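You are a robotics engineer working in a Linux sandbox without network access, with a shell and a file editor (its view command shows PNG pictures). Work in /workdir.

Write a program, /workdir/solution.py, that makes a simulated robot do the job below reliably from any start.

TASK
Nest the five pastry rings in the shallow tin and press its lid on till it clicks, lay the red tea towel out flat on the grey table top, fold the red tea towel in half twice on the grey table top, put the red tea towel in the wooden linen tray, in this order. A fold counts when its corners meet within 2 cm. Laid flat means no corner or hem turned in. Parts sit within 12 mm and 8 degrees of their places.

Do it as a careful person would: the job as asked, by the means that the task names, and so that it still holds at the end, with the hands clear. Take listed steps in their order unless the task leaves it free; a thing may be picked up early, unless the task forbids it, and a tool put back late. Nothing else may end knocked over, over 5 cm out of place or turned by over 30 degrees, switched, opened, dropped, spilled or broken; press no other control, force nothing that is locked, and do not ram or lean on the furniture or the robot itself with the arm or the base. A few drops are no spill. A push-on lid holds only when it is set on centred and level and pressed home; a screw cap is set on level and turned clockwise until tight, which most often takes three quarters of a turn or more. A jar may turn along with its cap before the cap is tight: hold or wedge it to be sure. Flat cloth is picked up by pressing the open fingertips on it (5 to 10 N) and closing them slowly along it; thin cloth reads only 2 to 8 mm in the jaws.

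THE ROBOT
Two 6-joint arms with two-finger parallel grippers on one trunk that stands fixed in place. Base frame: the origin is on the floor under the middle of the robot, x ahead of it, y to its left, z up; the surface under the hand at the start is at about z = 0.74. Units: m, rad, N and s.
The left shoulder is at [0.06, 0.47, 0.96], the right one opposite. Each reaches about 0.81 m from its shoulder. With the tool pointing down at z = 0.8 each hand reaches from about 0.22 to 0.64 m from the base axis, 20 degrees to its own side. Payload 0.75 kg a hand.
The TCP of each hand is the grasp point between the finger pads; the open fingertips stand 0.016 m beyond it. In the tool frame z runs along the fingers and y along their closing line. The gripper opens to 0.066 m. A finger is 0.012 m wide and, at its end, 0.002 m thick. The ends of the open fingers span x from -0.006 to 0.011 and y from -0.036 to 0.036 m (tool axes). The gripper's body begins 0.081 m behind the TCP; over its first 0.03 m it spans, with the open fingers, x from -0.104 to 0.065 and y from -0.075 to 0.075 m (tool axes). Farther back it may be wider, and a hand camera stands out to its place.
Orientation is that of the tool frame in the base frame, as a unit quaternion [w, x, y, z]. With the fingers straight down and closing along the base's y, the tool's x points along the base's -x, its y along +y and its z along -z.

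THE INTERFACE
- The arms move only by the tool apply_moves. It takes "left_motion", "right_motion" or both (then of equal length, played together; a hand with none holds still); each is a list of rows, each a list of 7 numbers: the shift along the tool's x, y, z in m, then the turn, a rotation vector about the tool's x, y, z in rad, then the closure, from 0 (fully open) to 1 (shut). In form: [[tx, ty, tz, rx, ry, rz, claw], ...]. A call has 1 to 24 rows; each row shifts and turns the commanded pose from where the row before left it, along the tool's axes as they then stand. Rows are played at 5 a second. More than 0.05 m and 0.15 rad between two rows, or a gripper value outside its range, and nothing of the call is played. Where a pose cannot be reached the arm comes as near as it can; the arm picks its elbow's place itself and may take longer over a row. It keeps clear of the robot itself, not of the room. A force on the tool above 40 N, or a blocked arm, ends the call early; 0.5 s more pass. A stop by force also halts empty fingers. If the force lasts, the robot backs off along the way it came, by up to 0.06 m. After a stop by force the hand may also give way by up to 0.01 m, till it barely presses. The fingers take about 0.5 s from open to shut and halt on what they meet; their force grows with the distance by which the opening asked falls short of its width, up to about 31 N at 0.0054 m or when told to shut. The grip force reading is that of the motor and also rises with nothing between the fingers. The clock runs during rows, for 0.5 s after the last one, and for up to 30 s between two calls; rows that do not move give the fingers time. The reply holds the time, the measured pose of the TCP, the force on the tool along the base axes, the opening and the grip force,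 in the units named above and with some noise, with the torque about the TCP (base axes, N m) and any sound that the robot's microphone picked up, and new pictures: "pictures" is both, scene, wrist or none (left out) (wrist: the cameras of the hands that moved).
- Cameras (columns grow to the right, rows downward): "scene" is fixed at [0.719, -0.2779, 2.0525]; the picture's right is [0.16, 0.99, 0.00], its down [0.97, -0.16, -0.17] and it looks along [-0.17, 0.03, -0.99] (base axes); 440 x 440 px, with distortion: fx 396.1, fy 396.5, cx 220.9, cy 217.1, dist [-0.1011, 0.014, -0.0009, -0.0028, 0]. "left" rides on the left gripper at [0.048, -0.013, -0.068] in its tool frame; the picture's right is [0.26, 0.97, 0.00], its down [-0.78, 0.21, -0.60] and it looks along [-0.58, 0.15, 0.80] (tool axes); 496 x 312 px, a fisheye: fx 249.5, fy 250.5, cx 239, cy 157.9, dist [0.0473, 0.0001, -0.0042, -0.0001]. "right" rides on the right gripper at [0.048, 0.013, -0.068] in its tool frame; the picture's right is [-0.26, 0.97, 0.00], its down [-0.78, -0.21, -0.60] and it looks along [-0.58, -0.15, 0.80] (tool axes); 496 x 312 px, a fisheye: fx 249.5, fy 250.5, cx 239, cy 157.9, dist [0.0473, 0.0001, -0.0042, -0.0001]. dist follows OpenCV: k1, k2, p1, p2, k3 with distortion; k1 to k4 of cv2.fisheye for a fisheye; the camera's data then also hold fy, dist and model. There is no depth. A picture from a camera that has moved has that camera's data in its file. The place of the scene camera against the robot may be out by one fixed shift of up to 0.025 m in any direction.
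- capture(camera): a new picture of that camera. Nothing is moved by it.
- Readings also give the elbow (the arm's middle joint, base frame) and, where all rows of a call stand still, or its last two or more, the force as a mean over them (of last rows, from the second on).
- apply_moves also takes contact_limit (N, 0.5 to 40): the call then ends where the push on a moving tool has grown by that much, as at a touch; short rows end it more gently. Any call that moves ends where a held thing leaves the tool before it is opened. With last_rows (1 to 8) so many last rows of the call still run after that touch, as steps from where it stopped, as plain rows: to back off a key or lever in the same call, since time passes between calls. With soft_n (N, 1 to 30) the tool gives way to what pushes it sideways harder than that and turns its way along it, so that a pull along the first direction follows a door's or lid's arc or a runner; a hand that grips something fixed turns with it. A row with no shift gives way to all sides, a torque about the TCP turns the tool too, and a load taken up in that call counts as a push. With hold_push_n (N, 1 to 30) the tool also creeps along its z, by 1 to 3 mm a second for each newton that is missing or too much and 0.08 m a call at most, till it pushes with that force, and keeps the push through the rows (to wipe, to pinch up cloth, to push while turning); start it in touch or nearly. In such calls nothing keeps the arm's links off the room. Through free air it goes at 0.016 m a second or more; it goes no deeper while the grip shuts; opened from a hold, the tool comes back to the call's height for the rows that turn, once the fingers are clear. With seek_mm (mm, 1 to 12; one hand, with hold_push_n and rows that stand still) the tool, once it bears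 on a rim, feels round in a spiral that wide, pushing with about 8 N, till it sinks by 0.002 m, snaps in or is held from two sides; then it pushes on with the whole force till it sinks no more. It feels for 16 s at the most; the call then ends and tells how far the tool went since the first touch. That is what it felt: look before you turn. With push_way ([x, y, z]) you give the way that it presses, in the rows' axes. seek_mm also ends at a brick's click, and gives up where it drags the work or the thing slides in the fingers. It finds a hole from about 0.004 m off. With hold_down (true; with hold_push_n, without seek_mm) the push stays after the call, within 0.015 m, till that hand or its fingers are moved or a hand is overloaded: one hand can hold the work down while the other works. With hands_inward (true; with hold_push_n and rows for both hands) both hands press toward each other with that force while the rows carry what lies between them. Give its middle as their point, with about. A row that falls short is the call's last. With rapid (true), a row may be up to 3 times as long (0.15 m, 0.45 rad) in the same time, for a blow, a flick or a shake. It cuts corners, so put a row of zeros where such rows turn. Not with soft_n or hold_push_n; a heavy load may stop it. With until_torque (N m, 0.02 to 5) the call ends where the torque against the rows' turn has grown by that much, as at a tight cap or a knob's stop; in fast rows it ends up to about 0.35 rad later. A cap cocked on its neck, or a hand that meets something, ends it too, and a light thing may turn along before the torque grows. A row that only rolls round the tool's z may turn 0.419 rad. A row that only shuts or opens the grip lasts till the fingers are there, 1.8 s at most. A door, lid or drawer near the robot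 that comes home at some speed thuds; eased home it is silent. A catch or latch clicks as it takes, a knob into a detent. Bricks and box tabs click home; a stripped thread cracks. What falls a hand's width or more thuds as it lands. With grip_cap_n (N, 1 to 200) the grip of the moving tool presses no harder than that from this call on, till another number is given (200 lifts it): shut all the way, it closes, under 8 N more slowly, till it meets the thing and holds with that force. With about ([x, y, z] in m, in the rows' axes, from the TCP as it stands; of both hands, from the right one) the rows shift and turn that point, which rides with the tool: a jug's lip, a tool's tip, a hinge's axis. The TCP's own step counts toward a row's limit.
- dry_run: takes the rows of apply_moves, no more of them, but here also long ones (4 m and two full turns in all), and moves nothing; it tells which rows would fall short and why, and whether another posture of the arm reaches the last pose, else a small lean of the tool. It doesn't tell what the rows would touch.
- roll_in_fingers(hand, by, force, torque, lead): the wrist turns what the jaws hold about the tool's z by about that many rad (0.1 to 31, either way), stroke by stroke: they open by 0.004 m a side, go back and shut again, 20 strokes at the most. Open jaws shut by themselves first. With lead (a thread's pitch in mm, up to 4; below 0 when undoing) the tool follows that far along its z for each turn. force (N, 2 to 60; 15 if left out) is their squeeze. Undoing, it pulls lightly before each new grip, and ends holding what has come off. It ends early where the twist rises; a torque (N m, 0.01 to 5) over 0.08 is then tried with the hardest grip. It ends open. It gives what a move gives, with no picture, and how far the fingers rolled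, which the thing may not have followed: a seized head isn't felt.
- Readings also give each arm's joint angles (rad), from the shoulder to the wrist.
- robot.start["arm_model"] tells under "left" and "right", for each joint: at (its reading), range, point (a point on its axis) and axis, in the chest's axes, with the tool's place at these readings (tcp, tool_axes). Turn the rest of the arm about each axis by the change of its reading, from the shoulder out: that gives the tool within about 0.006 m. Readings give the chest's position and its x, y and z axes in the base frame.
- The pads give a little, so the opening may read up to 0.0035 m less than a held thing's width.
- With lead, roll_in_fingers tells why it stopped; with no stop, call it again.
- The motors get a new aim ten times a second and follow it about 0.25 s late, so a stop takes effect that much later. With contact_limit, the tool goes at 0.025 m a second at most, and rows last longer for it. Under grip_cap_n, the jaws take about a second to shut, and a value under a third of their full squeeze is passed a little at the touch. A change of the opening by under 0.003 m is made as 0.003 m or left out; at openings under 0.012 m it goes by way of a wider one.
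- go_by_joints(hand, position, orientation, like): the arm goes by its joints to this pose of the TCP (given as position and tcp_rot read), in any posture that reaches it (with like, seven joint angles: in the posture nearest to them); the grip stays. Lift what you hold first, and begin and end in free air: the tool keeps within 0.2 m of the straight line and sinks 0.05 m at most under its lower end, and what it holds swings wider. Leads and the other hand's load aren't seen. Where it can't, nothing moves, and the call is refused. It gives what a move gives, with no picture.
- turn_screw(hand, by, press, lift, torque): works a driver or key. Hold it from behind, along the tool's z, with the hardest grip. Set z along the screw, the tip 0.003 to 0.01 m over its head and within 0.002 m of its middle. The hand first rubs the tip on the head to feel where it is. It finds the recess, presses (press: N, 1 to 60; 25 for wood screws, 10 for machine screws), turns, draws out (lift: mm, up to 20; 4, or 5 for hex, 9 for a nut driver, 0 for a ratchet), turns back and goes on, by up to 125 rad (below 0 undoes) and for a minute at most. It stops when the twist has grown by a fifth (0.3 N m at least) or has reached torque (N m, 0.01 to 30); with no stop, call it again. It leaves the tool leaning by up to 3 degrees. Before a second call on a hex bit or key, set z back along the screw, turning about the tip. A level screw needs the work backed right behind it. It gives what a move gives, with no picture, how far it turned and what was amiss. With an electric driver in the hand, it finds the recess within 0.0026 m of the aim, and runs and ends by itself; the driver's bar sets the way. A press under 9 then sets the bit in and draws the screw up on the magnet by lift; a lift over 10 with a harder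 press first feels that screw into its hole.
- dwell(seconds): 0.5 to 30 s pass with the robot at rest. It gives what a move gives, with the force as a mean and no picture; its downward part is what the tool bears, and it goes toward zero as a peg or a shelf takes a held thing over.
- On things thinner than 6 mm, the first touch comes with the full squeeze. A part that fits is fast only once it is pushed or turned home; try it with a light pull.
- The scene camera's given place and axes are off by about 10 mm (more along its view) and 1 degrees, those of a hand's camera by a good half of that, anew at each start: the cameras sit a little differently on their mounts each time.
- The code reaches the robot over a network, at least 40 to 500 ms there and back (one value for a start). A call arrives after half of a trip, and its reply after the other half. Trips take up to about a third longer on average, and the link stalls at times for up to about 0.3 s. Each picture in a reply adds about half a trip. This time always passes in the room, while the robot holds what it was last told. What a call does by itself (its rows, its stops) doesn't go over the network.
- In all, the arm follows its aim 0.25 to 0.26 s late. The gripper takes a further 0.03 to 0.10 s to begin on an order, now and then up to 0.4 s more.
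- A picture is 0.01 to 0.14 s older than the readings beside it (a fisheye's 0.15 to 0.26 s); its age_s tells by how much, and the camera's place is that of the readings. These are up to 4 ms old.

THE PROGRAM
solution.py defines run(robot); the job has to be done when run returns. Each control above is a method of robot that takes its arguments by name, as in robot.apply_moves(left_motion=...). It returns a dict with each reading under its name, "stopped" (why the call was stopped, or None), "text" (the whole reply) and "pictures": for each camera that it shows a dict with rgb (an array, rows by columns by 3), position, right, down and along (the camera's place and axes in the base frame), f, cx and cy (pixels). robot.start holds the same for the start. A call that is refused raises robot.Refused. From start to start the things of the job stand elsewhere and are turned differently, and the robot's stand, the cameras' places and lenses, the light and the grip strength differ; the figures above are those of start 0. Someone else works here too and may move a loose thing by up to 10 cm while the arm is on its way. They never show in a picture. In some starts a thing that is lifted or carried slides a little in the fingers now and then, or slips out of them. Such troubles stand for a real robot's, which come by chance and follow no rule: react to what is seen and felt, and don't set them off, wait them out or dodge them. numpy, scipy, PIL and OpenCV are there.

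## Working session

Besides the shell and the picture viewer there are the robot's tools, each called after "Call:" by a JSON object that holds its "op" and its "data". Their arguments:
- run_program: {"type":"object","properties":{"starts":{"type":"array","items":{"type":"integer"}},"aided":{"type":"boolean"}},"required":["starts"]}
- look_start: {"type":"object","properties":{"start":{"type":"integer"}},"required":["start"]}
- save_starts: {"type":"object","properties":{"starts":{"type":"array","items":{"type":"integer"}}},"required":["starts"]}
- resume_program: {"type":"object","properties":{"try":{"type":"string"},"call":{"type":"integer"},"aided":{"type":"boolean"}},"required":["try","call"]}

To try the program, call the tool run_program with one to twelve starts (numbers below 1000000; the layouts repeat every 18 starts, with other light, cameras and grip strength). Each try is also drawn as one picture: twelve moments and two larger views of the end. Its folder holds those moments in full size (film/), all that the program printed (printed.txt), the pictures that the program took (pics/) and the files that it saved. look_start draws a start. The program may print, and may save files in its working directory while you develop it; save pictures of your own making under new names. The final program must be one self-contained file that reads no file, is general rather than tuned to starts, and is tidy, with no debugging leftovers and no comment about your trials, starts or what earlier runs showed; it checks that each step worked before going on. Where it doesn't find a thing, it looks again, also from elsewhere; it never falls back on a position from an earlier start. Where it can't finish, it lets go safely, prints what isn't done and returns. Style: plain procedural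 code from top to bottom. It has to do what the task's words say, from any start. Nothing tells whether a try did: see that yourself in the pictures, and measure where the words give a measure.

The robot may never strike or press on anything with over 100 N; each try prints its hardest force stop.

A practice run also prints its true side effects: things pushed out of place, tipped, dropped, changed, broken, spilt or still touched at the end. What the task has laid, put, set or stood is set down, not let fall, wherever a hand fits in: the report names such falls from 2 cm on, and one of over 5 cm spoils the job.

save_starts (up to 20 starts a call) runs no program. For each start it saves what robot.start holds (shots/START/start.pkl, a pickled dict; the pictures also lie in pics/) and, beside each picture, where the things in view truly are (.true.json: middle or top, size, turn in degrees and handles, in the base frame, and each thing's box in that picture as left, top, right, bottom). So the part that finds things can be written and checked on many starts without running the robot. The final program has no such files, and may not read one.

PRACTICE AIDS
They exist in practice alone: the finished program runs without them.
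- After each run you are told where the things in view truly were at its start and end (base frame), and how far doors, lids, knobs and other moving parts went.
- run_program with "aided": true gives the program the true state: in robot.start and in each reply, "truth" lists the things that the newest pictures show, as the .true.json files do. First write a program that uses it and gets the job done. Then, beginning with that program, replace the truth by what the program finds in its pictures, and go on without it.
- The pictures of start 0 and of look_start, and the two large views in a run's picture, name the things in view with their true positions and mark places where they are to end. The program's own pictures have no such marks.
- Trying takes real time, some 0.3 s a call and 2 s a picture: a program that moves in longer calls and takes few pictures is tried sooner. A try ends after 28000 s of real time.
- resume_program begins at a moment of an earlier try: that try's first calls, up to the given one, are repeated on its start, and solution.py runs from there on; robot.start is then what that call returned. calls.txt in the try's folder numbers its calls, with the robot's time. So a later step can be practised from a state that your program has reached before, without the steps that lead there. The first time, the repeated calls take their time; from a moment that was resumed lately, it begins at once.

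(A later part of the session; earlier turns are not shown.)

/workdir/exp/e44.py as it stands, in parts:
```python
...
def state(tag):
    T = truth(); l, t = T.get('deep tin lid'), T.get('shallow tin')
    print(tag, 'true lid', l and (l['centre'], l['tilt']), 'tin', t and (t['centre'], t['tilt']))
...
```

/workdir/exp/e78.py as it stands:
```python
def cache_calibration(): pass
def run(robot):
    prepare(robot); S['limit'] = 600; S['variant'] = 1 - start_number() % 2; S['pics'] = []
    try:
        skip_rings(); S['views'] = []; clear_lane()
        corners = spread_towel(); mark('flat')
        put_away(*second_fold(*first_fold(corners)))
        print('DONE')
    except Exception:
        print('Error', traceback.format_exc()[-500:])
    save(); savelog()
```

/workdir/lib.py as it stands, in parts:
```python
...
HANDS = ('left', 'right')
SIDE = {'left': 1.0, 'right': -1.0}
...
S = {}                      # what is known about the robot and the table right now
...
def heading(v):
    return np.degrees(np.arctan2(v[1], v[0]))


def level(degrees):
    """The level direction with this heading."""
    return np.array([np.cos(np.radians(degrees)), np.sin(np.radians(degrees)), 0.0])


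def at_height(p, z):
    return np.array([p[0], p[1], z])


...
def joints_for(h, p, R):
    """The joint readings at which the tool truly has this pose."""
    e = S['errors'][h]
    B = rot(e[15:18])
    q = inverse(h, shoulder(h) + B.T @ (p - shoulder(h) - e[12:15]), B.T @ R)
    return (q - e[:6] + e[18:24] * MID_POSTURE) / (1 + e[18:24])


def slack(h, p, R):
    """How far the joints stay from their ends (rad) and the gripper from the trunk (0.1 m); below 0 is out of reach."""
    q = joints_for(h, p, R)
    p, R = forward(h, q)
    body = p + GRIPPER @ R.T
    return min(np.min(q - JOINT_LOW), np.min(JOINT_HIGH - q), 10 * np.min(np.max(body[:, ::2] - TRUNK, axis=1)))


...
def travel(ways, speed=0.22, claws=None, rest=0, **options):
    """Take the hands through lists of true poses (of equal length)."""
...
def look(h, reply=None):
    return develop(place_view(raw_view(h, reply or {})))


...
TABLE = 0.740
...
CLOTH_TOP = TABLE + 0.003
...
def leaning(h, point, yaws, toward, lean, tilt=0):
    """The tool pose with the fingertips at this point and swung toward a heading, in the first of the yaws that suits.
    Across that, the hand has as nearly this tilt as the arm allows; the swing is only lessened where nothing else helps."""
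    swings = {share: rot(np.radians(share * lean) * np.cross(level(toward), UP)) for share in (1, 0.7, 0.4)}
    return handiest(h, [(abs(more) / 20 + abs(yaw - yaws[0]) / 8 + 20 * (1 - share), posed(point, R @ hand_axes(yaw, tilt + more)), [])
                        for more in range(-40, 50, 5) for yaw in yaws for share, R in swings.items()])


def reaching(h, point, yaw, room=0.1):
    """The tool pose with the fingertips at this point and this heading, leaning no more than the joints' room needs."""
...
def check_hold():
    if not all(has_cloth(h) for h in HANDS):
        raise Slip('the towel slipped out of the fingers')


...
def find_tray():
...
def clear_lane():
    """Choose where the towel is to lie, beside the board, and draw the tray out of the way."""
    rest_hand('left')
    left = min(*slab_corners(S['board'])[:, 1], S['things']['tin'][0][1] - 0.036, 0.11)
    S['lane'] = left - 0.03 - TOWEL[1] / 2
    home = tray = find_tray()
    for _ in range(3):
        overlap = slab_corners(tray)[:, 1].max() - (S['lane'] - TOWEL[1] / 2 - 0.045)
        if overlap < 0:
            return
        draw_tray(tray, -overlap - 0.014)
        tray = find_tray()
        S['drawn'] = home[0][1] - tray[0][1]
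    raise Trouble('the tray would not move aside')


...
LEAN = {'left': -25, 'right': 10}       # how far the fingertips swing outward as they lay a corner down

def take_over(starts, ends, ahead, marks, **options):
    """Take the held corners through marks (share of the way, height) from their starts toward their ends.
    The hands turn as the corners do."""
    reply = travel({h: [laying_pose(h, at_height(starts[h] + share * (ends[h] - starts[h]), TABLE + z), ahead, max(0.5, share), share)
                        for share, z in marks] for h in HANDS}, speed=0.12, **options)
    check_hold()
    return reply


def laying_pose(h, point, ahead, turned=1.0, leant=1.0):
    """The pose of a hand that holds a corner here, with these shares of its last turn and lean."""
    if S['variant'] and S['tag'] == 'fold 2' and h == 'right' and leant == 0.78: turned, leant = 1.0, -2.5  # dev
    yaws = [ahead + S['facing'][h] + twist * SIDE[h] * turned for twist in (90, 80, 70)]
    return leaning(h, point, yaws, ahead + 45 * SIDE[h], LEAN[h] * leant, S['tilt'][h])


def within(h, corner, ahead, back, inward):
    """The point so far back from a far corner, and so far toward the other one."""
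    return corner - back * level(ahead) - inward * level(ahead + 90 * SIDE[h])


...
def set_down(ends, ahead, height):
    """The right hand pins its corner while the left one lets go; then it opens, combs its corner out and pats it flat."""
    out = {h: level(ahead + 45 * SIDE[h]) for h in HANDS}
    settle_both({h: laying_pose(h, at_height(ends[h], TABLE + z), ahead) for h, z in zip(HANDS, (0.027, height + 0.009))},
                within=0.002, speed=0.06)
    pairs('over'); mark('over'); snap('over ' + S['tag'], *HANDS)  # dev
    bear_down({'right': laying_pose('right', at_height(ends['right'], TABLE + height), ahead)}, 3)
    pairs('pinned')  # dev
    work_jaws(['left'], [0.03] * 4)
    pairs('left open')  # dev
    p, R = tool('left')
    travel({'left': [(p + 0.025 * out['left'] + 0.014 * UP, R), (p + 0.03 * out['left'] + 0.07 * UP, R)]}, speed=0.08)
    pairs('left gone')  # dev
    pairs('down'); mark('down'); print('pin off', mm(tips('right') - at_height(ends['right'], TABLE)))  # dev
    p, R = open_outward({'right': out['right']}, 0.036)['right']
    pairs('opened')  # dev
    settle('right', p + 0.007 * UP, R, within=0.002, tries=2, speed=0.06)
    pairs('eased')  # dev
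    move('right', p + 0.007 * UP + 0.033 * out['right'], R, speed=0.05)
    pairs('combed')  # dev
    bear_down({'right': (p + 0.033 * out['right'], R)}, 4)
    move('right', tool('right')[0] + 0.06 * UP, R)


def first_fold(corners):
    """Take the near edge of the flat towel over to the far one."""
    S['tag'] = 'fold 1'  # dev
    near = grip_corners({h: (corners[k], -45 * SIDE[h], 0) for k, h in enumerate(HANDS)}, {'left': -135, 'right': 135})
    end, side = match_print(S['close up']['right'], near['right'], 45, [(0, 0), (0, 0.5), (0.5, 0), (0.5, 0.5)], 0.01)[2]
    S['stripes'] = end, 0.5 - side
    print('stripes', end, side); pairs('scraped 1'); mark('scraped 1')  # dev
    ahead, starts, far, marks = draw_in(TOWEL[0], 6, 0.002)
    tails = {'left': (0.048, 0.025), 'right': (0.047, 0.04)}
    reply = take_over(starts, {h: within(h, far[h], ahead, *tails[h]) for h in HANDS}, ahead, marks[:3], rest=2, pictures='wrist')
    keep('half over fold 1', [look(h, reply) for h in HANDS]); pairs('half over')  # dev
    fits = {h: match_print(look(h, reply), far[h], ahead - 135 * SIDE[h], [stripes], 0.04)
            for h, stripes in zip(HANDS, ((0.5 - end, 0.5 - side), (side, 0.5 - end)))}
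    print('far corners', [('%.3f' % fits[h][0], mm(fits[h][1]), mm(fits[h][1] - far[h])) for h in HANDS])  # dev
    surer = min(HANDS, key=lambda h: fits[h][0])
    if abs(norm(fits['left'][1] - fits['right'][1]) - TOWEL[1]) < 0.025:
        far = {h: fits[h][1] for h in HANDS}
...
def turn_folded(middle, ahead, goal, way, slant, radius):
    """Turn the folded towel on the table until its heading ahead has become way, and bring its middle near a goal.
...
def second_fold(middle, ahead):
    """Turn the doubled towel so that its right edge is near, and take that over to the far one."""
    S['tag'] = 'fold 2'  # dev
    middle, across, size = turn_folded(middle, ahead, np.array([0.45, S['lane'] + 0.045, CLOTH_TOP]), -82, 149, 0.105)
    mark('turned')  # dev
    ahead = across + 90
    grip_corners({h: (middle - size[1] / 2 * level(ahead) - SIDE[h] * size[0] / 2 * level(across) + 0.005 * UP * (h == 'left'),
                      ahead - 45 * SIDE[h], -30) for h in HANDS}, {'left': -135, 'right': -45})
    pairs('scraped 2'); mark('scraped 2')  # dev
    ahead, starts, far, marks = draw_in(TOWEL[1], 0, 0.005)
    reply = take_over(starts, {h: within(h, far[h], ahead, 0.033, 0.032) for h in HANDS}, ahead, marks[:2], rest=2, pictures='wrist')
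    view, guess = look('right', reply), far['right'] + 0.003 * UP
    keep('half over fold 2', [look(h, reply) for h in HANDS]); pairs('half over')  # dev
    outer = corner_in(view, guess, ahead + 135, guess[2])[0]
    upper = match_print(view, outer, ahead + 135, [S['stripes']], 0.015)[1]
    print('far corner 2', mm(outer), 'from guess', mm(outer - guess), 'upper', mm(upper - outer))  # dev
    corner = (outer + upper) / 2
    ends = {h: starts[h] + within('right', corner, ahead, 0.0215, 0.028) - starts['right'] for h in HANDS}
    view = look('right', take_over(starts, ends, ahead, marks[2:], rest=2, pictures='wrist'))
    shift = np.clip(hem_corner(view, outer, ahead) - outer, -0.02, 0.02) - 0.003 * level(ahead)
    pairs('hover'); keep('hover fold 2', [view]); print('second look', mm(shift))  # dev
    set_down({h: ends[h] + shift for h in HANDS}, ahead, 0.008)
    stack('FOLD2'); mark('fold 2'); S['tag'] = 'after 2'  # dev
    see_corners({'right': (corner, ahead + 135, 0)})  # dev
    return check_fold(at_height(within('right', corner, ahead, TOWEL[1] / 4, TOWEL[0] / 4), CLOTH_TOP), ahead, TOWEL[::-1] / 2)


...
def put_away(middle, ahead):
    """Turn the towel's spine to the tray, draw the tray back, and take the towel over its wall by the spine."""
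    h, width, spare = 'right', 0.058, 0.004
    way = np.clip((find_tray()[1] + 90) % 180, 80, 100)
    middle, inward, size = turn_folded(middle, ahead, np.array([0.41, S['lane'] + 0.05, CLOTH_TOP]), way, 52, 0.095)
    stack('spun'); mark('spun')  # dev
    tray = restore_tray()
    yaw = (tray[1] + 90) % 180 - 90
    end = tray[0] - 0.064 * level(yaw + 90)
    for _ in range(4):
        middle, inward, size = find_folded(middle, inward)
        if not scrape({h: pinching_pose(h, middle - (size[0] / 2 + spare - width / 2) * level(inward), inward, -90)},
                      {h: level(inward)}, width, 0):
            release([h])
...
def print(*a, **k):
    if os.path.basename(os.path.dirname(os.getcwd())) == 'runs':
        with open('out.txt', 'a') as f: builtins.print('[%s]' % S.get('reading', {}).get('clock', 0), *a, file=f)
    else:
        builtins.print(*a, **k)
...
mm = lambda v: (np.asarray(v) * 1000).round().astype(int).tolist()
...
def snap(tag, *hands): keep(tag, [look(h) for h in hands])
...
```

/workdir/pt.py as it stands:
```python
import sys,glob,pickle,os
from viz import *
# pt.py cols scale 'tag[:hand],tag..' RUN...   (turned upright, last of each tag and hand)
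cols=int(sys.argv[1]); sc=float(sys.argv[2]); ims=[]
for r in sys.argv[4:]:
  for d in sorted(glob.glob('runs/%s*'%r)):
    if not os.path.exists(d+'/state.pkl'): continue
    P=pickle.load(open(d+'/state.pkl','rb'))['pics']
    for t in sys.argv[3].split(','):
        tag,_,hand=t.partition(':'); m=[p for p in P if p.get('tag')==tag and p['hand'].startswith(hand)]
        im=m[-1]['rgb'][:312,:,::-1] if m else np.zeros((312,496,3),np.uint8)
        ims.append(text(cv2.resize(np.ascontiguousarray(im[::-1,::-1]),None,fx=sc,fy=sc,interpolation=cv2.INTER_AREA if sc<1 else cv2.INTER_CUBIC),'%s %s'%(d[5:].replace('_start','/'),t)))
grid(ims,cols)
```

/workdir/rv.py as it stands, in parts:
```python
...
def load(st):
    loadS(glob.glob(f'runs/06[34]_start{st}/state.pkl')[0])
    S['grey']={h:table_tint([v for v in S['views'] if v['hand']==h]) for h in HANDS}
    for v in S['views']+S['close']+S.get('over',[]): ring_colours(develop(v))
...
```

View /workdir/v/a.png

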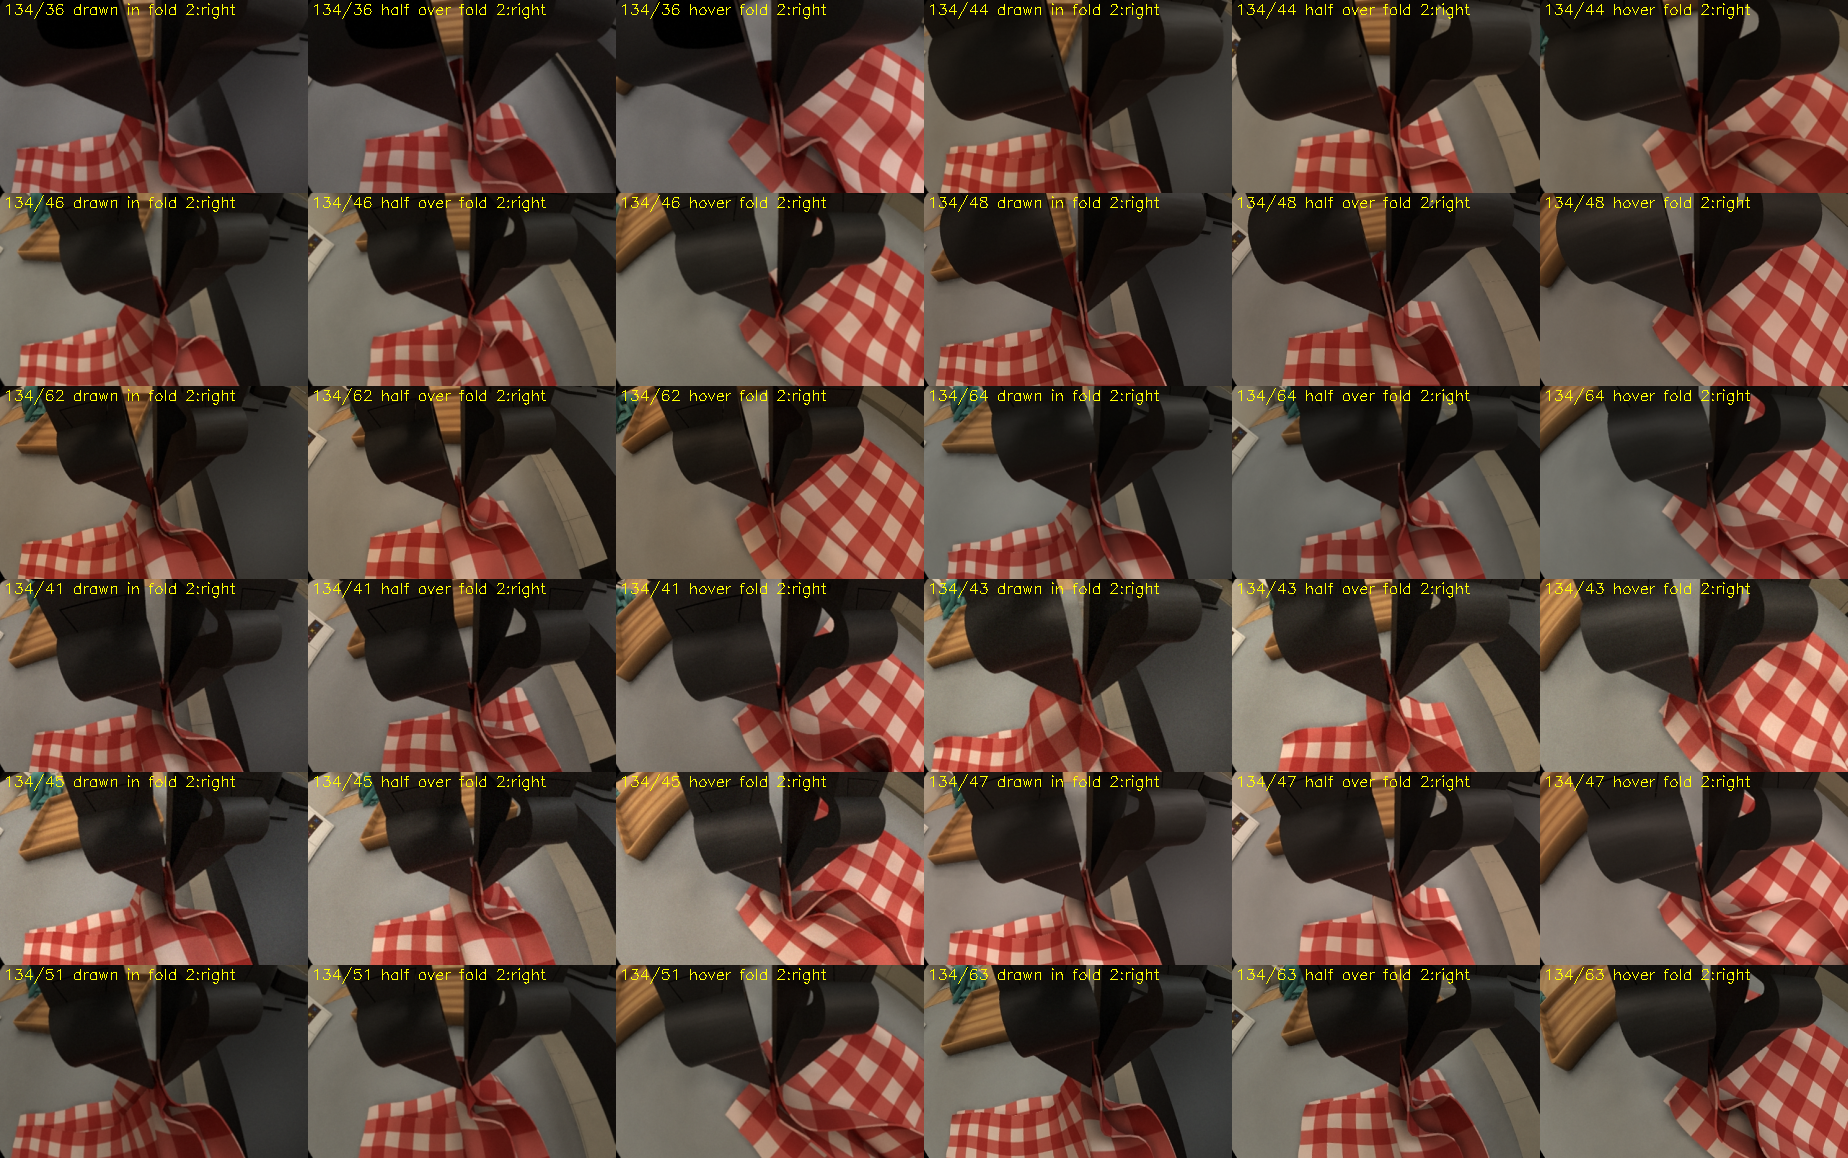

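```bash
cd /workdir && grep -v "^\[[0-9.]*\] \(MARK\|tray\|folded\)" runs/134_start51/out.txt | sed -n 1,40p | cut -c1-210; cat > t192.py <<'E'
import sys,glob,pickle
from lib import *
for n in (36,44,46,51):
    st=pickle.load(open('runs/134_start%d/state.pkl'%n,'rb'))
    S.update({k:st[k] for k in ('errors','reading','lead','mount','facing','tilt','command')}); S['variant']=0; S['tag']=''
    P={p[0]:p for p in st['pairs']}
    tp=P['hover'][3]; print(n, S['tilt'], tp if not isinstance(tp,dict) else {h:mm(v) for h,v in tp.items()})
    e=tp['right'] if isinstance(tp,dict) else tp[1]
    for back,z,turned in ((0.075,0.11,0.75),(0.04,0.09,1)):
      for lean in (-15,-25,-35,-45):
        p,R=laying_pose('right',at_height(e-[back,0,0],TABLE+z),8,turned,lean/10)
        print('  ',back,lean,'z axis',R[:,2].round(2),'y head %.0f'%heading(R[:,1]),'slack %.2f'%slack('right',p,R),joints_for('right',p,R).round(2))
E
python3 t192.py 2>&1 | tail -40
```

```text
[76.6] corners flatten {'left': ([0.246, 0.0113, 0.743], -54, 0.96), 'right': ([0.2478, -0.2976, 0.743], 54, 0.96)}
[76.6] flatten A-D [-315, 70, 0] B-C [-331, -86, -13] C [581, -209, 754] D [561, -54, 741] top 0.796 open 0.42 spread 404
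[97.1] scraped [1, 1] [('left', 0.0017, 30.8), ('right', 0.0026, 30.4)]
[144.8] flat near 0.243 towel [[0.253, 0.026, 0.751], [0.253, -0.313, 0.744], [0.762, -0.322, 0.743], [0.767, 0.03, 0.741]] open 1.0 top 0.751
[144.8] flat? [[0.253, 0.027], [0.249, -0.315], [0.76, -0.329], [0.771, 0.022]] sides [0.342 0.512 0.352 0.518] tucked [np.False_, np.False_, np.False_, np.False_] area 1.02 scores [0.88 0.93 0.93 0.92]
[149.2] corners fold 1 {'left': ([0.2524, 0.024, 0.743], -38, 0.94), 'right': ([0.2496, -0.3154, 0.743], 39, 0.97)}
[149.2] fold 1 A-D [-514, -4, 10] B-C [-509, 9, 1] C [762, -322, 743] D [767, 30, 741] top 0.751 open 1.0 spread 618
[163.7] a move fell short: ["row 1 (row 1: the arm would meet the robot's body; short by 0.0 m and 0.052 rad)"]
[175.8] scraped [1, 1] [('left', 0.0017, 30.6), ('right', 0.0023, 31.1)]
[175.8] stripes 0 0
[175.8] scraped 1 A-D [-480, -39, 50] B-C [-481, 30, 26] C [757, -317, 743] D [755, 36, 741] top 0.791 open 0.98 spread 578
[179.5] drawn in A-D [-330, -31, 226] B-C [-334, 24, 200] C [545, -316, 743] D [537, 35, 741] top 0.967 open 0.69 spread 517
[183.8] half over A-D [-119, -18, 109] B-C [-128, 30, 81] C [545, -316, 743] D [537, 35, 741] top 0.85 open 0.57 spread 372
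[183.8] far corners [('0.058', [540, 30, 743], [8, 1, 0]), ('0.039', [545, -324, 743], [9, 5, 0])]
[183.8] excess 0 span 289
[189.4] over A-D [-52, -7, 42] B-C [-61, 35, 14] C [554, -312, 743] D [539, 39, 741] top 0.783 open 0.54 spread 353
[191.2] pinned A-D [-52, -7, 43] B-C [-58, 35, 9] C [555, -312, 743] D [540, 39, 741] top 0.784 open 0.54 spread 353
[192.8] left open A-D [-32, -10, 36] B-C [-58, 35, 9] C [555, -312, 743] D [541, 39, 741] top 0.777 open 0.54 spread 351
[195.3] left gone A-D [-21, 2, 1] B-C [-59, 35, 9] C [556, -312, 743] D [541, 40, 741] top 0.764 open 0.54 spread 356
[195.3] down A-D [-21, 2, 1] B-C [-58, 35, 9] C [556, -312, 743] D [541, 40, 741] top 0.764 open 0.54 spread 356
[195.3] pin off [-1, -1, 4]
[197.2] opened A-D [-21, 2, 1] B-C [-50, 22, 13] C [556, -309, 743] D [541, 40, 741] top 0.764 open 0.53 spread 353
[199.9] eased A-D [-21, 2, 1] B-C [-48, 21, 13] C [555, -313, 743] D [541, 40, 741] top 0.764 open 0.54 spread 357
[202.1] combed A-D [-20, 1, 1] B-C [-40, 15, -2] C [555, -313, 744] D [541, 40, 741] top 0.762 open 0.54 spread 356
[205.0] FOLD1 A-D [-20, 1, 1] B-C [-34, 10, 0] C [556, -314, 743] D [541, 40, 741] top 0.761 open 0.54 spread 357
[229.8] backing off left -7.399999999999999
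[256.4] turned A-D [-1, 20, 1] B-C [7, 34, 0] C [290, -249, 743] D [638, -202, 741] top 0.761 open 0.54 spread 353
[260.5] corners fold 2 {'left': ([0.2542, 0.0004, 0.748], -38, 0.97), 'right': ([0.2894, -0.2531, 0.743], 51, 0.97)}
[260.5] fold 2 A-D [-1, 20, 1] B-C [7, 34, 0] C [290, -249, 743] D [638, -202, 741] top 0.761 open 0.54 spread 353
[285.2] scraped [2, 2] [('left', 0.0026, 30.8), ('right', 0.0026, 13.1)]
[285.2] scraped 2 A-D [-1, 21, 1] B-C [-12, 12, -19] C [318, -217, 791] D [635, -204, 741] top 0.791 open 0.52 spread 330
[288.4] drawn in A-D [0, 21, 1] B-C [-1, 16, -19] C [244, -234, 889] D [483, -237, 741] top 0.889 open 0.4 spread 281
[291.4] half over A-D [0, 21, 1] B-C [0, 15, -20] C [332, -213, 860] D [483, -237, 741] top 0.86 open 0.33 spread 194
[291.4] far corner 2 [480, -244, 746] from guess [9, -17, 0] upper [2, -5, 0]
[294.9] hover A-D [-1, 20, 1] B-C [13, 16, -15] C [425, -222, 807] D [484, -237, 741] top 0.807 open 0.28 spread 90
[294.9] second look [0, 2, 0]
[298.6] over A-D [-1, 20, 1] B-C [12, 14, -16] C [448, -216, 779] D [490, -235, 741] top 0.783 open 0.27 spread 60
[301.6] pinned A-D [-2, 19, 2] B-C [11, 14, -17] C [446, -217, 769] D [486, -236, 741] top 0.783 open 0.27 spread 52
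[303.3] left open A-D [-2, 18, 2] B-C [11, 14, -17] C [446, -218, 769] D [486, -236, 741] top 0.774 open 0.27 spread 52
[305.9] left gone A-D [-2, 19, 2] B-C [11, 14, -17] C [446, -218, 769] D [486, -236, 741] top 0.769 open 0.28 spread 52
36 {'left': np.float64(5.061204056549813), 'right': np.float64(0.39347321900217846)} {'left': [408, -77, 784], 'right': [435, -275, 789]}
   0.075 -15 z axis [-0.21  0.15 -0.97] y head -14 slack 0.75 [0.43 0.26 1.94 0.26 1.1  2.15]
   0.075 -25 z axis [-0.34  0.25 -0.91] y head -12 slack 0.86 [0.36 0.33 1.87 0.39 1.22 2.02]
   0.075 -35 z axis [-0.46  0.34 -0.82] y head -10 slack 0.78 [0.29 0.42 1.81 0.49 1.35 1.92]
   0.075 -45 z axis [-0.57  0.42 -0.71] y head -7 slack 0.67 [0.24 0.51 1.74 0.58 1.48 1.85]
   0.04 -15 z axis [-0.21  0.15 -0.97] y head -37 slack 0.39 [0.4  0.38 1.82 0.26 1.1  2.51]
   0.04 -25 z axis [-0.34  0.25 -0.91] y head -37 slack 0.51 [0.33 0.46 1.74 0.38 1.24 2.39]
   0.04 -35 z axis [-0.46  0.34 -0.82] y head -37 slack 0.59 [0.27 0.54 1.66 0.48 1.38 2.31]
   0.04 -45 z axis [-0.57  0.42 -0.71] y head -37 slack 0.55 [0.22 0.64 1.58 0.57 1.52 2.25]
44 {'left': np.float64(0.08258178503555558), 'right': np.float64(-0.2558878672108174)} {'left': [397, 11, 789], 'right': [429, -167, 778]}
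   0.075 -15 z axis [-0.21  0.16 -0.97] y head -14 slack 0.53 [0.68 0.4  1.71 0.25 1.13 2.37]
   0.075 -25 z axis [-0.34  0.26 -0.91] y head -12 slack 0.68 [0.61 0.46 1.68 0.41 1.21 2.22]
   0.075 -35 z axis [-0.46  0.35 -0.82] y head -10 slack 0.67 [0.54 0.52 1.63 0.55 1.32 2.11]
   0.075 -45 z axis [-0.56  0.43 -0.71] y head -7 slack 0.60 [0.48 0.6  1.59 0.66 1.43 2.03]
   0.04 -15 z axis [-0.2   0.16 -0.97] y head -37 slack 0.18 [0.64 0.51 1.6  0.24 1.14 2.72]
   0.04 -25 z axis [-0.33  0.26 -0.91] y head -37 slack 0.31 [0.57 0.57 1.55 0.4  1.24 2.59]
   0.04 -35 z axis [-0.46  0.35 -0.82] y head -37 slack 0.41 [0.5  0.64 1.49 0.53 1.35 2.49]
   0.04 -45 z axis [-0.56  0.43 -0.71] y head -37 slack 0.47 [0.45 0.72 1.43 0.65 1.48 2.42]
46 {'left': np.float64(9.840351983104846), 'right': np.float64(0.06471242163755461)} {'left': [418, -30, 789], 'right': [453, -223, 788]}
   0.075 -15 z axis [-0.21  0.15 -0.97] y head -14 slack 0.57 [0.5  0.37 1.76 0.35 1.13 2.33]
   0.075 -25 z axis [-0.34  0.25 -0.91] y head -12 slack 0.70 [0.42 0.43 1.71 0.49 1.24 2.2 ]
   0.075 -35 z axis [-0.46  0.34 -0.82] y head -10 slack 0.68 [0.36 0.51 1.65 0.61 1.36 2.1 ]
   0.075 -45 z axis [-0.57  0.42 -0.71] y head -7 slack 0.60 [0.3  0.6  1.58 0.72 1.49 2.03]
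   0.04 -15 z axis [-0.21  0.15 -0.97] y head -37 slack 0.21 [0.46 0.49 1.64 0.35 1.14 2.69]
   0.04 -25 z axis [-0.34  0.25 -0.91] y head -37 slack 0.33 [0.39 0.55 1.57 0.48 1.27 2.57]
   0.04 -35 z axis [-0.46  0.34 -0.82] y head -37 slack 0.41 [0.33 0.64 1.5  0.6  1.4  2.49]
   0.04 -45 z axis [-0.57  0.42 -0.71] y head -37 slack 0.46 [0.28 0.73 1.42 0.7  1.53 2.44]
51 {'left': np.float64(0.695154405293208), 'right': np.float64(-0.1273577934429967)} {'left': [399, -27, 786], 'right': [432, -223, 784]}
   0.075 -15 z axis [-0.21  0.16 -0.97] y head -14 slack 0.61 [0.56 0.32 1.84 0.28 1.08 2.29]
   0.075 -25 z axis [-0.34  0.26 -0.91] y head -12 slack 0.75 [0.48 0.39 1.79 0.43 1.19 2.15]
   0.075 -35 z axis [-0.46  0.35 -0.82] y head -10 slack 0.73 [0.41 0.46 1.74 0.55 1.31 2.04]
   0.075 -45 z axis [-0.56  0.43 -0.71] y head -7 slack 0.65 [0.36 0.55 1.68 0.65 1.43 1.96]
   0.04 -15 z axis [-0.21  0.16 -0.97] y head -37 slack 0.26 [0.52 0.44 1.73 0.28 1.08 2.64]
   0.04 -25 z axis [-0.34  0.26 -0.91] y head -37 slack 0.38 [0.45 0.5  1.66 0.42 1.2  2.52]
   0.04 -35 z axis [-0.46  0.35 -0.82] y head -37 slack 0.48 [0.38 0.58 1.59 0.53 1.33 2.42]
   0.04 -45 z axis [-0.56  0.43 -0.71] y head -37 slack 0.52 [0.33 0.67 1.52 0.63 1.47 2.36]
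```

```bash
cd /workdir && cat > t193.py <<'E'
import sys,glob,pickle,re
from lib import *
for r in sys.argv[1:]:
  for d in sorted(glob.glob('runs/%s_start*'%r)):
    if not os.path.exists(d+'/state.pkl'): continue
    st=pickle.load(open(d+'/state.pkl','rb')); P={p[0]:p for p in st.get('pairs',[])}; out=open(d+'/out.txt').read()
    if 'TRAY' not in P or 'at wall' not in P: continue
    ways=[(float(a),float(b)) for a,b in re.findall(r'\[([\d.]+)\] folded .*\] (\S+)',out)]
    g=re.findall(r"scraped \[(-?\d+)\] \[\('right', ([\d.]+), ([\d.]+)",out)[-1]
    w=ways[-1][1]; yaw=float(re.findall(r'tray \(array.*float64\((\S+?)\)',out)[-1]); yaw=(yaw+90)%180
    w2=[x for x in ways if x[0]<=P['FOLD2'][1]+30 and x[0]>P['FOLD2'][1]][0][1]
    s='%s/%s step %s gap %s F %s'%(r,d[-2:],*g); last=None
    for tag,a in (('FOLD2',w2),('spun',w),('gripped',w),('at wall',(w+yaw)/2),('TRAY',yaw)):
        c=P[tag][2]; v=np.array([(c[k]-c[3])@level(a) for k in range(3)])*1000
        s+=' |%s %3d %3d %3d'%(tag[:4],*np.round(v if last is None else v-last)); last=v
    print(s)
E
python3 t193.py 133 134; python3 pt.py 6 0.62 'gripped:right,at wall:right,tray:right' 134_start36 134_start44 134_start46 134_start48 134_start62 134_start64 134_start41 134_start43 134_start45 134_start47 134_start51 134_start63
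```

```text
133/36 step 3 gap 0.0037 F 32.0 |FOLD  -2  -3  -4 |spun   0   0  -2 |grip   0   0  -2 |at w  -1  -2  -1 |TRAY  -1   0 -10
133/38 step 3 gap 0.0034 F 33.2 |FOLD   2  10   9 |spun   0   0  -1 |grip   1   1   0 |at w   2   0  -1 |TRAY  -8  -7 -13
133/39 step 3 gap 0.0112 F 20.9 |FOLD   3   7   4 |spun   1  -6  -3 |grip  -1  -1  -1 |at w   1  -1  -2 |TRAY  -3 -10  -9
133/43 step 3 gap 0.0109 F 33.1 |FOLD   0 -17   2 |spun   0   0  -1 |grip   0   1  -1 |at w   0   0  -3 |TRAY  -7   8  -9
133/45 step 3 gap 0.0111 F 32.7 |FOLD   6  -7   9 |spun   0   0  -1 |grip  -1  -1  -3 |at w   2   2  -3 |TRAY  -8 -10  -9
133/46 step 3 gap 0.0126 F 31.2 |FOLD   5  26  22 |spun   0   0  -2 |grip   0   5  -3 |at w  -1   1  -1 |TRAY -15  -8  -7
133/47 step 3 gap 0.0125 F 31.4 |FOLD  -2 -149   5 |spun   1   6   3 |grip   1  19   1 |at w  -2  53  -1 |TRAY  -2 -70  -3
133/49 step 3 gap 0.0035 F 27.2 |FOLD   4  12  11 |spun  -1   1   2 |grip   0  -2  -2 |at w   1   1  -1 |TRAY  -3  -5  -7
133/61 step 3 gap 0.011 F 32.3 |FOLD   0   6   2 |spun  -1   0   0 |grip   1   0   0 |at w  -1  -1  -7 |TRAY  -3  -4 -10
133/72 step 3 gap 0.0112 F 28.6 |FOLD   1   4   3 |spun   0  -1  -2 |grip   1   1   0 |at w  -1  -1  -4 |TRAY  -3  -1  -6
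134/36 step 3 gap 0.011 F 30.1 |FOLD   3   8   7 |spun   0   0   0 |grip   1   1   0 |at w   0  -2  -5 |TRAY  -4  -3  -2
134/41 step 3 gap 0.0032 F 33.3 |FOLD  -3   9   2 |spun   0  -1  -3 |grip   1   2   0 |at w   2   4  -1 |TRAY -13 -17 -17
134/43 step 3 gap 0.0072 F 15.9 |FOLD   3  27  13 |spun   0   2  -1 |grip   0  -1   0 |at w   1   2   2 |TRAY  -4 -11 -10
134/44 step 3 gap 0.0035 F 32.6 |FOLD   0   1  -2 |spun   1   1  -1 |grip   1   0  -2 |at w   3   5   3 |TRAY  -4  -7  -7
134/45 step 3 gap 0.0129 F 30.7 |FOLD   3  31  13 |spun   0  -1   0 |grip   3   3   1 |at w   0  -4  -7 |TRAY  -9 -11 -14
134/46 step 3 gap 0.0105 F 25.2 |FOLD   3   9   8 |spun   0   0   0 |grip   2   3   1 |at w  -1  -4 -11 |TRAY  -9 -10 -15
134/47 step 3 gap 0.0105 F 26.4 |FOLD   3  17   9 |spun   0   0   0 |grip   0   0   0 |at w   2   7   2 |TRAY  -7 -13 -102
134/48 step 3 gap 0.0125 F 20.2 |FOLD   5   5   4 |spun   1  -1   2 |grip   1   0  -1 |at w   0   0  -3 |TRAY  -6  -4  -9
134/51 step 3 gap 0.0122 F 29.4 |FOLD   2  -1  -7 |spun  -1  -1  -1 |grip   2   2  -2 |at w  -1  -6  -4 |TRAY -13 -18 -19
134/62 step 3 gap 0.0128 F 20.1 |FOLD   0   8  10 |spun   1   1  -2 |grip   0   0  -1 |at w   0   0  -5 |TRAY  -8  -8 -16
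134/63 step 3 gap 0.0111 F 32.8 |FOLD   3  10   8 |spun   0  -1  -2 |grip   1   1   0 |at w   0  -2  -2 |TRAY  -5  -6  -5
134/64 step 3 gap 0.0088 F 29.2 |FOLD   3   9  13 |spun   0   1  -3 |grip   3   2   0 |at w  -1  -1  -8 |TRAY  -8  -9 -10
```

View /workdir/v/a.png

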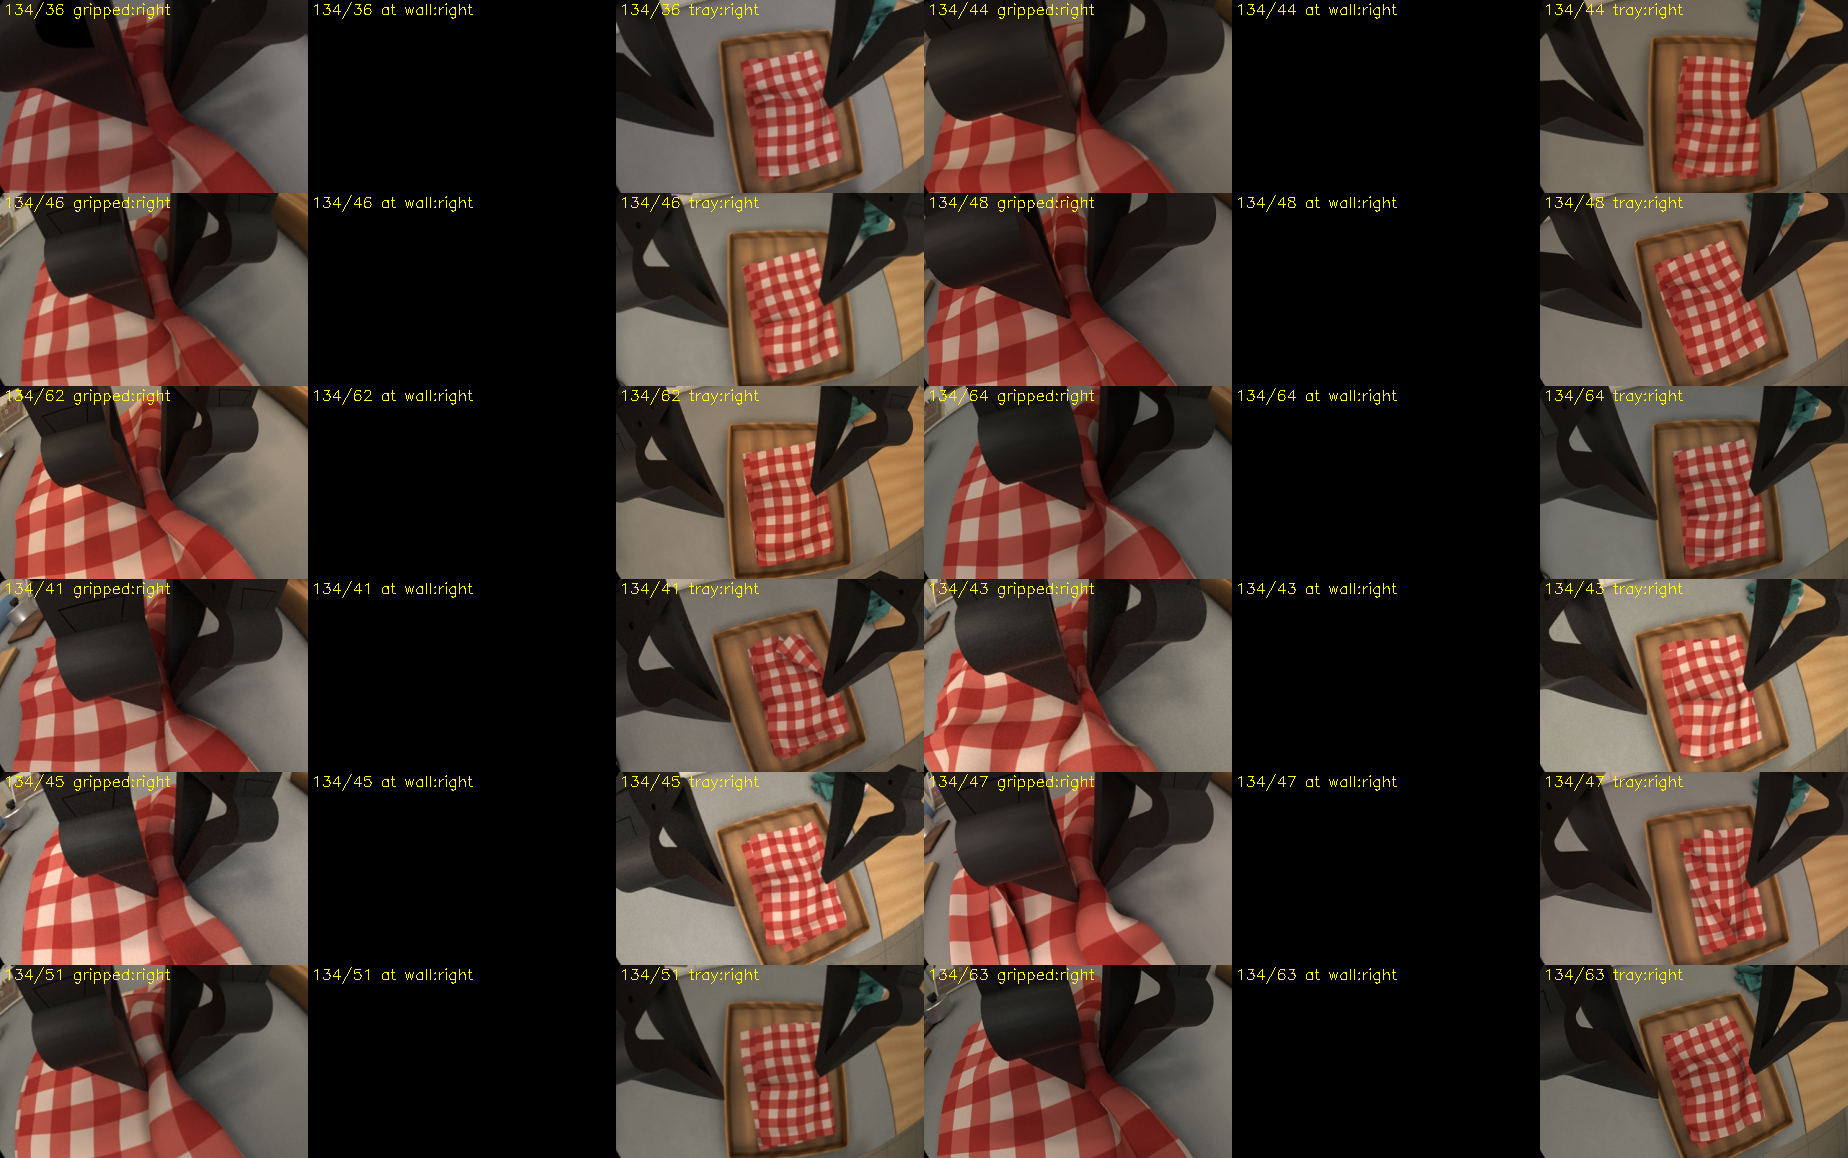

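```bash
cd /workdir && cat > t194.py <<'E'
import sys,glob,pickle,re
from lib import *
rows=[]
for r in sys.argv[1:]:
  for d in sorted(glob.glob('runs/%s_start*'%r)):
    if not os.path.exists(d+'/state.pkl'): continue
    st=pickle.load(open(d+'/state.pkl','rb')); P={p[0]:p for p in st.get('pairs',[])}; out=open(d+'/out.txt').read()
    if 'TRAY' not in P or 'gripped' not in P: continue
    ways=[(float(a),float(b)) for a,b in re.findall(r'\[([\d.]+)\] folded .*\] (\S+)',out)]
    w=ways[-1][1]; yaw=float(re.findall(r'tray \(array.*float64\((\S+?)\)',out)[-1]); yaw=(yaw+90)%180
    a,b=P['gripped'][3],P['TRAY'][3]; a=a['right']; b=b['right']
    drag=heading(a-b)
    sh=lambda tag,ang:np.array([[(P[tag][2][k]-P[tag][2][3])@level(ang+o) for k in range(3)] for o in (0,90)])*1000
    s=sh('TRAY',yaw)-sh('gripped',w)
    if np.abs(s).max()>40 or np.abs(sh('gripped',w)).max()>40: continue
    D=P['TRAY'][2][3]-b
    rows.append((drag-yaw,w-yaw,yaw-90,*s[0],*s[1],1000*D@level(yaw),1000*D@level(yaw-90),int(r)*100+int(d[-2:])))
rows=np.array(sorted(rows)); np.set_printoptions(suppress=True,linewidth=150)
print('skew, w-yaw, yaw, aheadABC, latABC, D ahead, D side'); print(rows.round(0).astype(int))
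print(np.corrcoef(rows[:,:-1].T)[[0,1,2,9,10]].round(2))
E
python3 t194.py 132 133 134
```

```text
skew, w-yaw, yaw, aheadABC, latABC, D ahead, D side
[[   -8     3     8    -7    -8   -12    -1     3     7   136   125 13345]
 [   -7     4     6    -6    -8    -8    -1     3    16   131   126 13463]
 [   -7     2     8    -9   -15   -21     2     1     0   110   126 13445]
 [   -6     4     8    -4    -3    -8    -2    -7    -8   102    97 13245]
 [   -5     9     3    -2   -11   -12    -3    -3     2   139   116 13339]
 [   -3     7    -2    -7    -7   -14    -2    -2    -3   118   111 13338]
 [   -2    10     6    -4    -7    -5    -1    -4     1   117   149 13249]
 [   -2     7    -2   -11   -10   -15    -2    -2     0   123   133 13271]
 [   -2     7     4    -3    -9    -9    -7   -16    -7   110   112 13443]
 [   -2     8     6    -2    -8    -7    -7   -12   -10   134    94 13241]
 [   -1     5     4    -4    -4   -17    -1     0    -1   133   100 13361]
 [   -1     8     4    -7     8   -12    -1   -10     2   145    99 13343]
 [   -1     9     3    -7    -4   -12    -2     0     2   147   106 13448]
 [   -1     5     6    -2    -4    -8     2     4    -2   120   122 13349]
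 [   -1     9     6   -11   -14   -19    -6   -14   -13   118   119 13441]
 [   -1     6     3    -7   -13    -9    -3    -7    -6   142   112 13266]
 [    0     0    -3    -5    -7   -13     7     9    20   165   113 13236]
 [    1     1    -3    -4    -2   -10    -2     3     7   137   109 13372]
 [    1     2    -3    -4    -5    -8    -2    -2    13   138   111 13436]
 [    1     1    -3    -2    -2   -11    -1    -3    -7   111   102 13336]
 [   10     9   -10    -1    -2    -4     1    -2     3   114   134 13444]
 [   10     6   -10    -8    -7   -21    -1    -3    -6   149   103 13462]
 [   11     1    -8    -9   -10   -18     2     8     6   138   119 13464]
 [   12    -1    -8    -7   -12   -17    -2     6     7   162   104 13246]
 [   12     5    -8   -16    -7    -8     2     4    -7   125   108 13346]
 [   13     3   -10   -15   -24   -23    -2     0    -1   171   116 13451]
 [   13    -2    -8   -10   -15   -25    -1    -2     0   153   102 13446]]
[[ 1.   -0.36 -0.89 -0.42 -0.24 -0.37  0.22  0.26 -0.04  0.46 -0.18]
 [-0.36  1.    0.39  0.19  0.22  0.42 -0.44 -0.59 -0.44 -0.37  0.28]
 [-0.89  0.39  1.    0.34  0.19  0.33 -0.31 -0.37 -0.15 -0.46  0.11]
 [ 0.46 -0.37 -0.46 -0.32 -0.3  -0.46  0.16  0.36  0.45  1.   -0.28]
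 [-0.18  0.28  0.11 -0.01 -0.21  0.18  0.24  0.2   0.24 -0.28  1.  ]]
```

```bash
cd /workdir && python3 - <<'E'
p='src/85_fold.py'; s=open(p).read()
old=s[s.index('def take_over('):s.index('def within(')]
new='''def take_over(starts, ends, ahead, marks, swing=0, **options):
    """Take the held corners through marks (share of the way, height) from their starts toward their ends.
    The hands turn as the corners do; an inward swing of the right one's fingertips lets a curled hem drop flat."""
    reply = travel({h: [laying_pose(h, at_height(starts[h] + share * (ends[h] - starts[h]), TABLE + z), ahead,
                                    max(0.5, share), share * LEAN[h] - swing * (h == 'right'))
                        for share, z in marks] for h in HANDS}, speed=0.12, **options)
    check_hold()
    return reply


def laying_pose(h, point, ahead, turned, lean):
    """The pose of a hand that holds a corner here, with this share of its turn and its fingertips swung outward."""
    if S['variant'] and h == 'right' and lean < -20: turned = min(1.0, turned + 0.22)  # dev
    yaws = [ahead + S['facing'][h] + twist * SIDE[h] * turned for twist in (90, 80, 70)]
    return leaning(h, point, yaws, ahead + 45 * SIDE[h], lean, S['tilt'][h])


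'''
s=s.replace(old,new)
s=s.replace("laying_pose(h, at_height(ends[h], TABLE + z), ahead) for h, z in zip(HANDS, (0.027, height + 0.009))},\n                within=0.002, speed=0.06)",
            "laying_pose(h, at_height(ends[h], TABLE + z), ahead, 1, LEAN[h])\n                 for h, z in zip(HANDS, (0.027, height + 0.009))}, within=0.002, speed=0.06)")
s=s.replace("at_height(ends['right'], TABLE + height), ahead)}, 3)","at_height(ends['right'], TABLE + height), ahead, 1, LEAN['right'])}, 3)")
s=s.replace("tails = {'left': (0.048, 0.025), 'right': (0.047, 0.04)}","tails = {'left': (0.046, 0.025), 'right': (0.045, 0.043)}")
s=s.replace("""    ends = {h: starts[h] + within('right', corner, ahead, 0.0215, 0.028) - starts['right'] for h in HANDS}
    view = look('right', take_over(starts, ends, ahead, marks[2:], rest=2, pictures='wrist'))
""","""    ends = {h: within('right', corner, ahead, 0.0205, 0.024) + starts[h] - starts['right'] for h in HANDS}
    take_over(starts, ends, ahead, [(0.62, 0.096), marks[2]], swing=48)
    snap('swung', 'right')  # dev
    view = look('right', take_over(starts, ends, ahead, marks[3:], rest=2, pictures='wrist'))
""")
s=s.replace("""    way = np.clip((find_tray()[1] + 90) % 180, 80, 100)
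    middle, inward, size = turn_folded(middle, ahead, np.array([0.41, S['lane'] + 0.05, CLOTH_TOP]), way, 52, 0.095)
""","""    tray = find_tray()
    way = np.clip((tray[1] + 90) % 180, 80, 100)
    goal = np.array([np.clip(tray[0][0] + 0.01 + 0.35 * level(way)[0], 0.41, 0.46), S['lane'] + 0.05, CLOTH_TOP])
    middle, inward, size = turn_folded(middle, ahead, goal, way, 52, 0.095)
""")
open(p,'w').write(s)
E
grep -n "laying_pose" src/*.py exp/dev.py; ./build.sh exp/e78.py; cat > t195.py <<'E'
import sys,glob,pickle
from lib import *
for n in (44,46):
    st=pickle.load(open('runs/134_start%d/state.pkl'%n,'rb'))
    S.update({k:st[k] for k in ('errors','reading','lead','mount','facing','tilt','command','lane')}); S['variant']=0; S['tag']=''
    print(n,S['lane'])
    for x in (0.41,0.46):
        y=S['lane']+0.05
        for yaw in (-9,6):
            p,R=leaning('right',np.array([x,y-0.09,0.755]),[yaw],yaw-90,45)
            print(' transfer',x,yaw,R[:,2].round(2),'%.2f'%slack('right',p,R))
        mid=np.array([0.39,y-0.03,CLOTH_TOP]); goal=np.array([x,y,CLOTH_TOP])
        for h in HANDS:
            o=[]
            for t in np.linspace(0,1,5):
                across=60+t*80; place=at_height(mid+[1-(1-t)**2,t**3,0]*(goal-mid),CLOTH_TOP)
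                p,R=reaching(h,place+SIDE[h]*0.097*level(across),across-100+20*SIDE[h]); o.append('%d/%.2f'%(np.degrees(np.arccos(-R[2,2])),slack(h,p,R)))
            print(' turn',x,h,o)
E
python3 t195.py
```

```text
src/85_fold.py:11:    reply = travel({h: [laying_pose(h, at_height(starts[h] + share * (ends[h] - starts[h]), TABLE + z), ahead,
src/85_fold.py:18:def laying_pose(h, point, ahead, turned, lean):
src/85_fold.py:38:    travel({h: [laying_pose(h, place + SIDE[h] * (across / 2 + stretch * unit(across)), ahead, turned, 0) for place, turned in marks]
src/85_fold.py:50:    settle_both({h: laying_pose(h, at_height(ends[h], TABLE + z), ahead, 1, LEAN[h])
src/85_fold.py:53:    bear_down({'right': laying_pose('right', at_height(ends['right'], TABLE + height), ahead, 1, LEAN['right'])}, 3)
44 -0.09499999999999999
 transfer 0.41 -9 [ 0.55 -0.64 -0.54] 0.14
 transfer 0.41 6 [ 0.41 -0.63 -0.66] 0.16
 turn 0.41 left ['6/0.12', '0/0.13', '0/0.23', '0/0.29', '0/0.32']
 turn 0.41 right ['0/0.52', '0/0.56', '0/0.48', '0/0.36', '0/0.20']
 transfer 0.46 -9 [ 0.62 -0.6  -0.5 ] 0.08
 transfer 0.46 6 [ 0.56 -0.56 -0.61] 0.14
 turn 0.46 left ['6/0.12', '4/0.14', '0/0.12', '0/0.17', '0/0.22']
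 turn 0.46 right ['0/0.52', '0/0.52', '0/0.40', '0/0.24', '6/0.12']
46 -0.15799999999999997
 transfer 0.41 -9 [-0.02 -0.71 -0.7 ] 0.12
 transfer 0.41 6 [ 0.07 -0.7  -0.71] 0.18
 turn 0.41 left ['19/0.11', '14/0.14', '7/0.13', '4/0.12', '1/0.13']
 turn 0.41 right ['0/0.40', '0/0.46', '0/0.54', '0/0.48', '0/0.35']
 transfer 0.46 -9 [ 0.32 -0.7  -0.64] 0.16
 transfer 0.46 6 [ 0.25 -0.67 -0.7 ] 0.16
 turn 0.46 left ['19/0.11', '15/0.10', '14/0.12', '10/0.10', '7/0.12']
 turn 0.46 right ['0/0.40', '0/0.50', '0/0.50', '0/0.36', '0/0.19']
```

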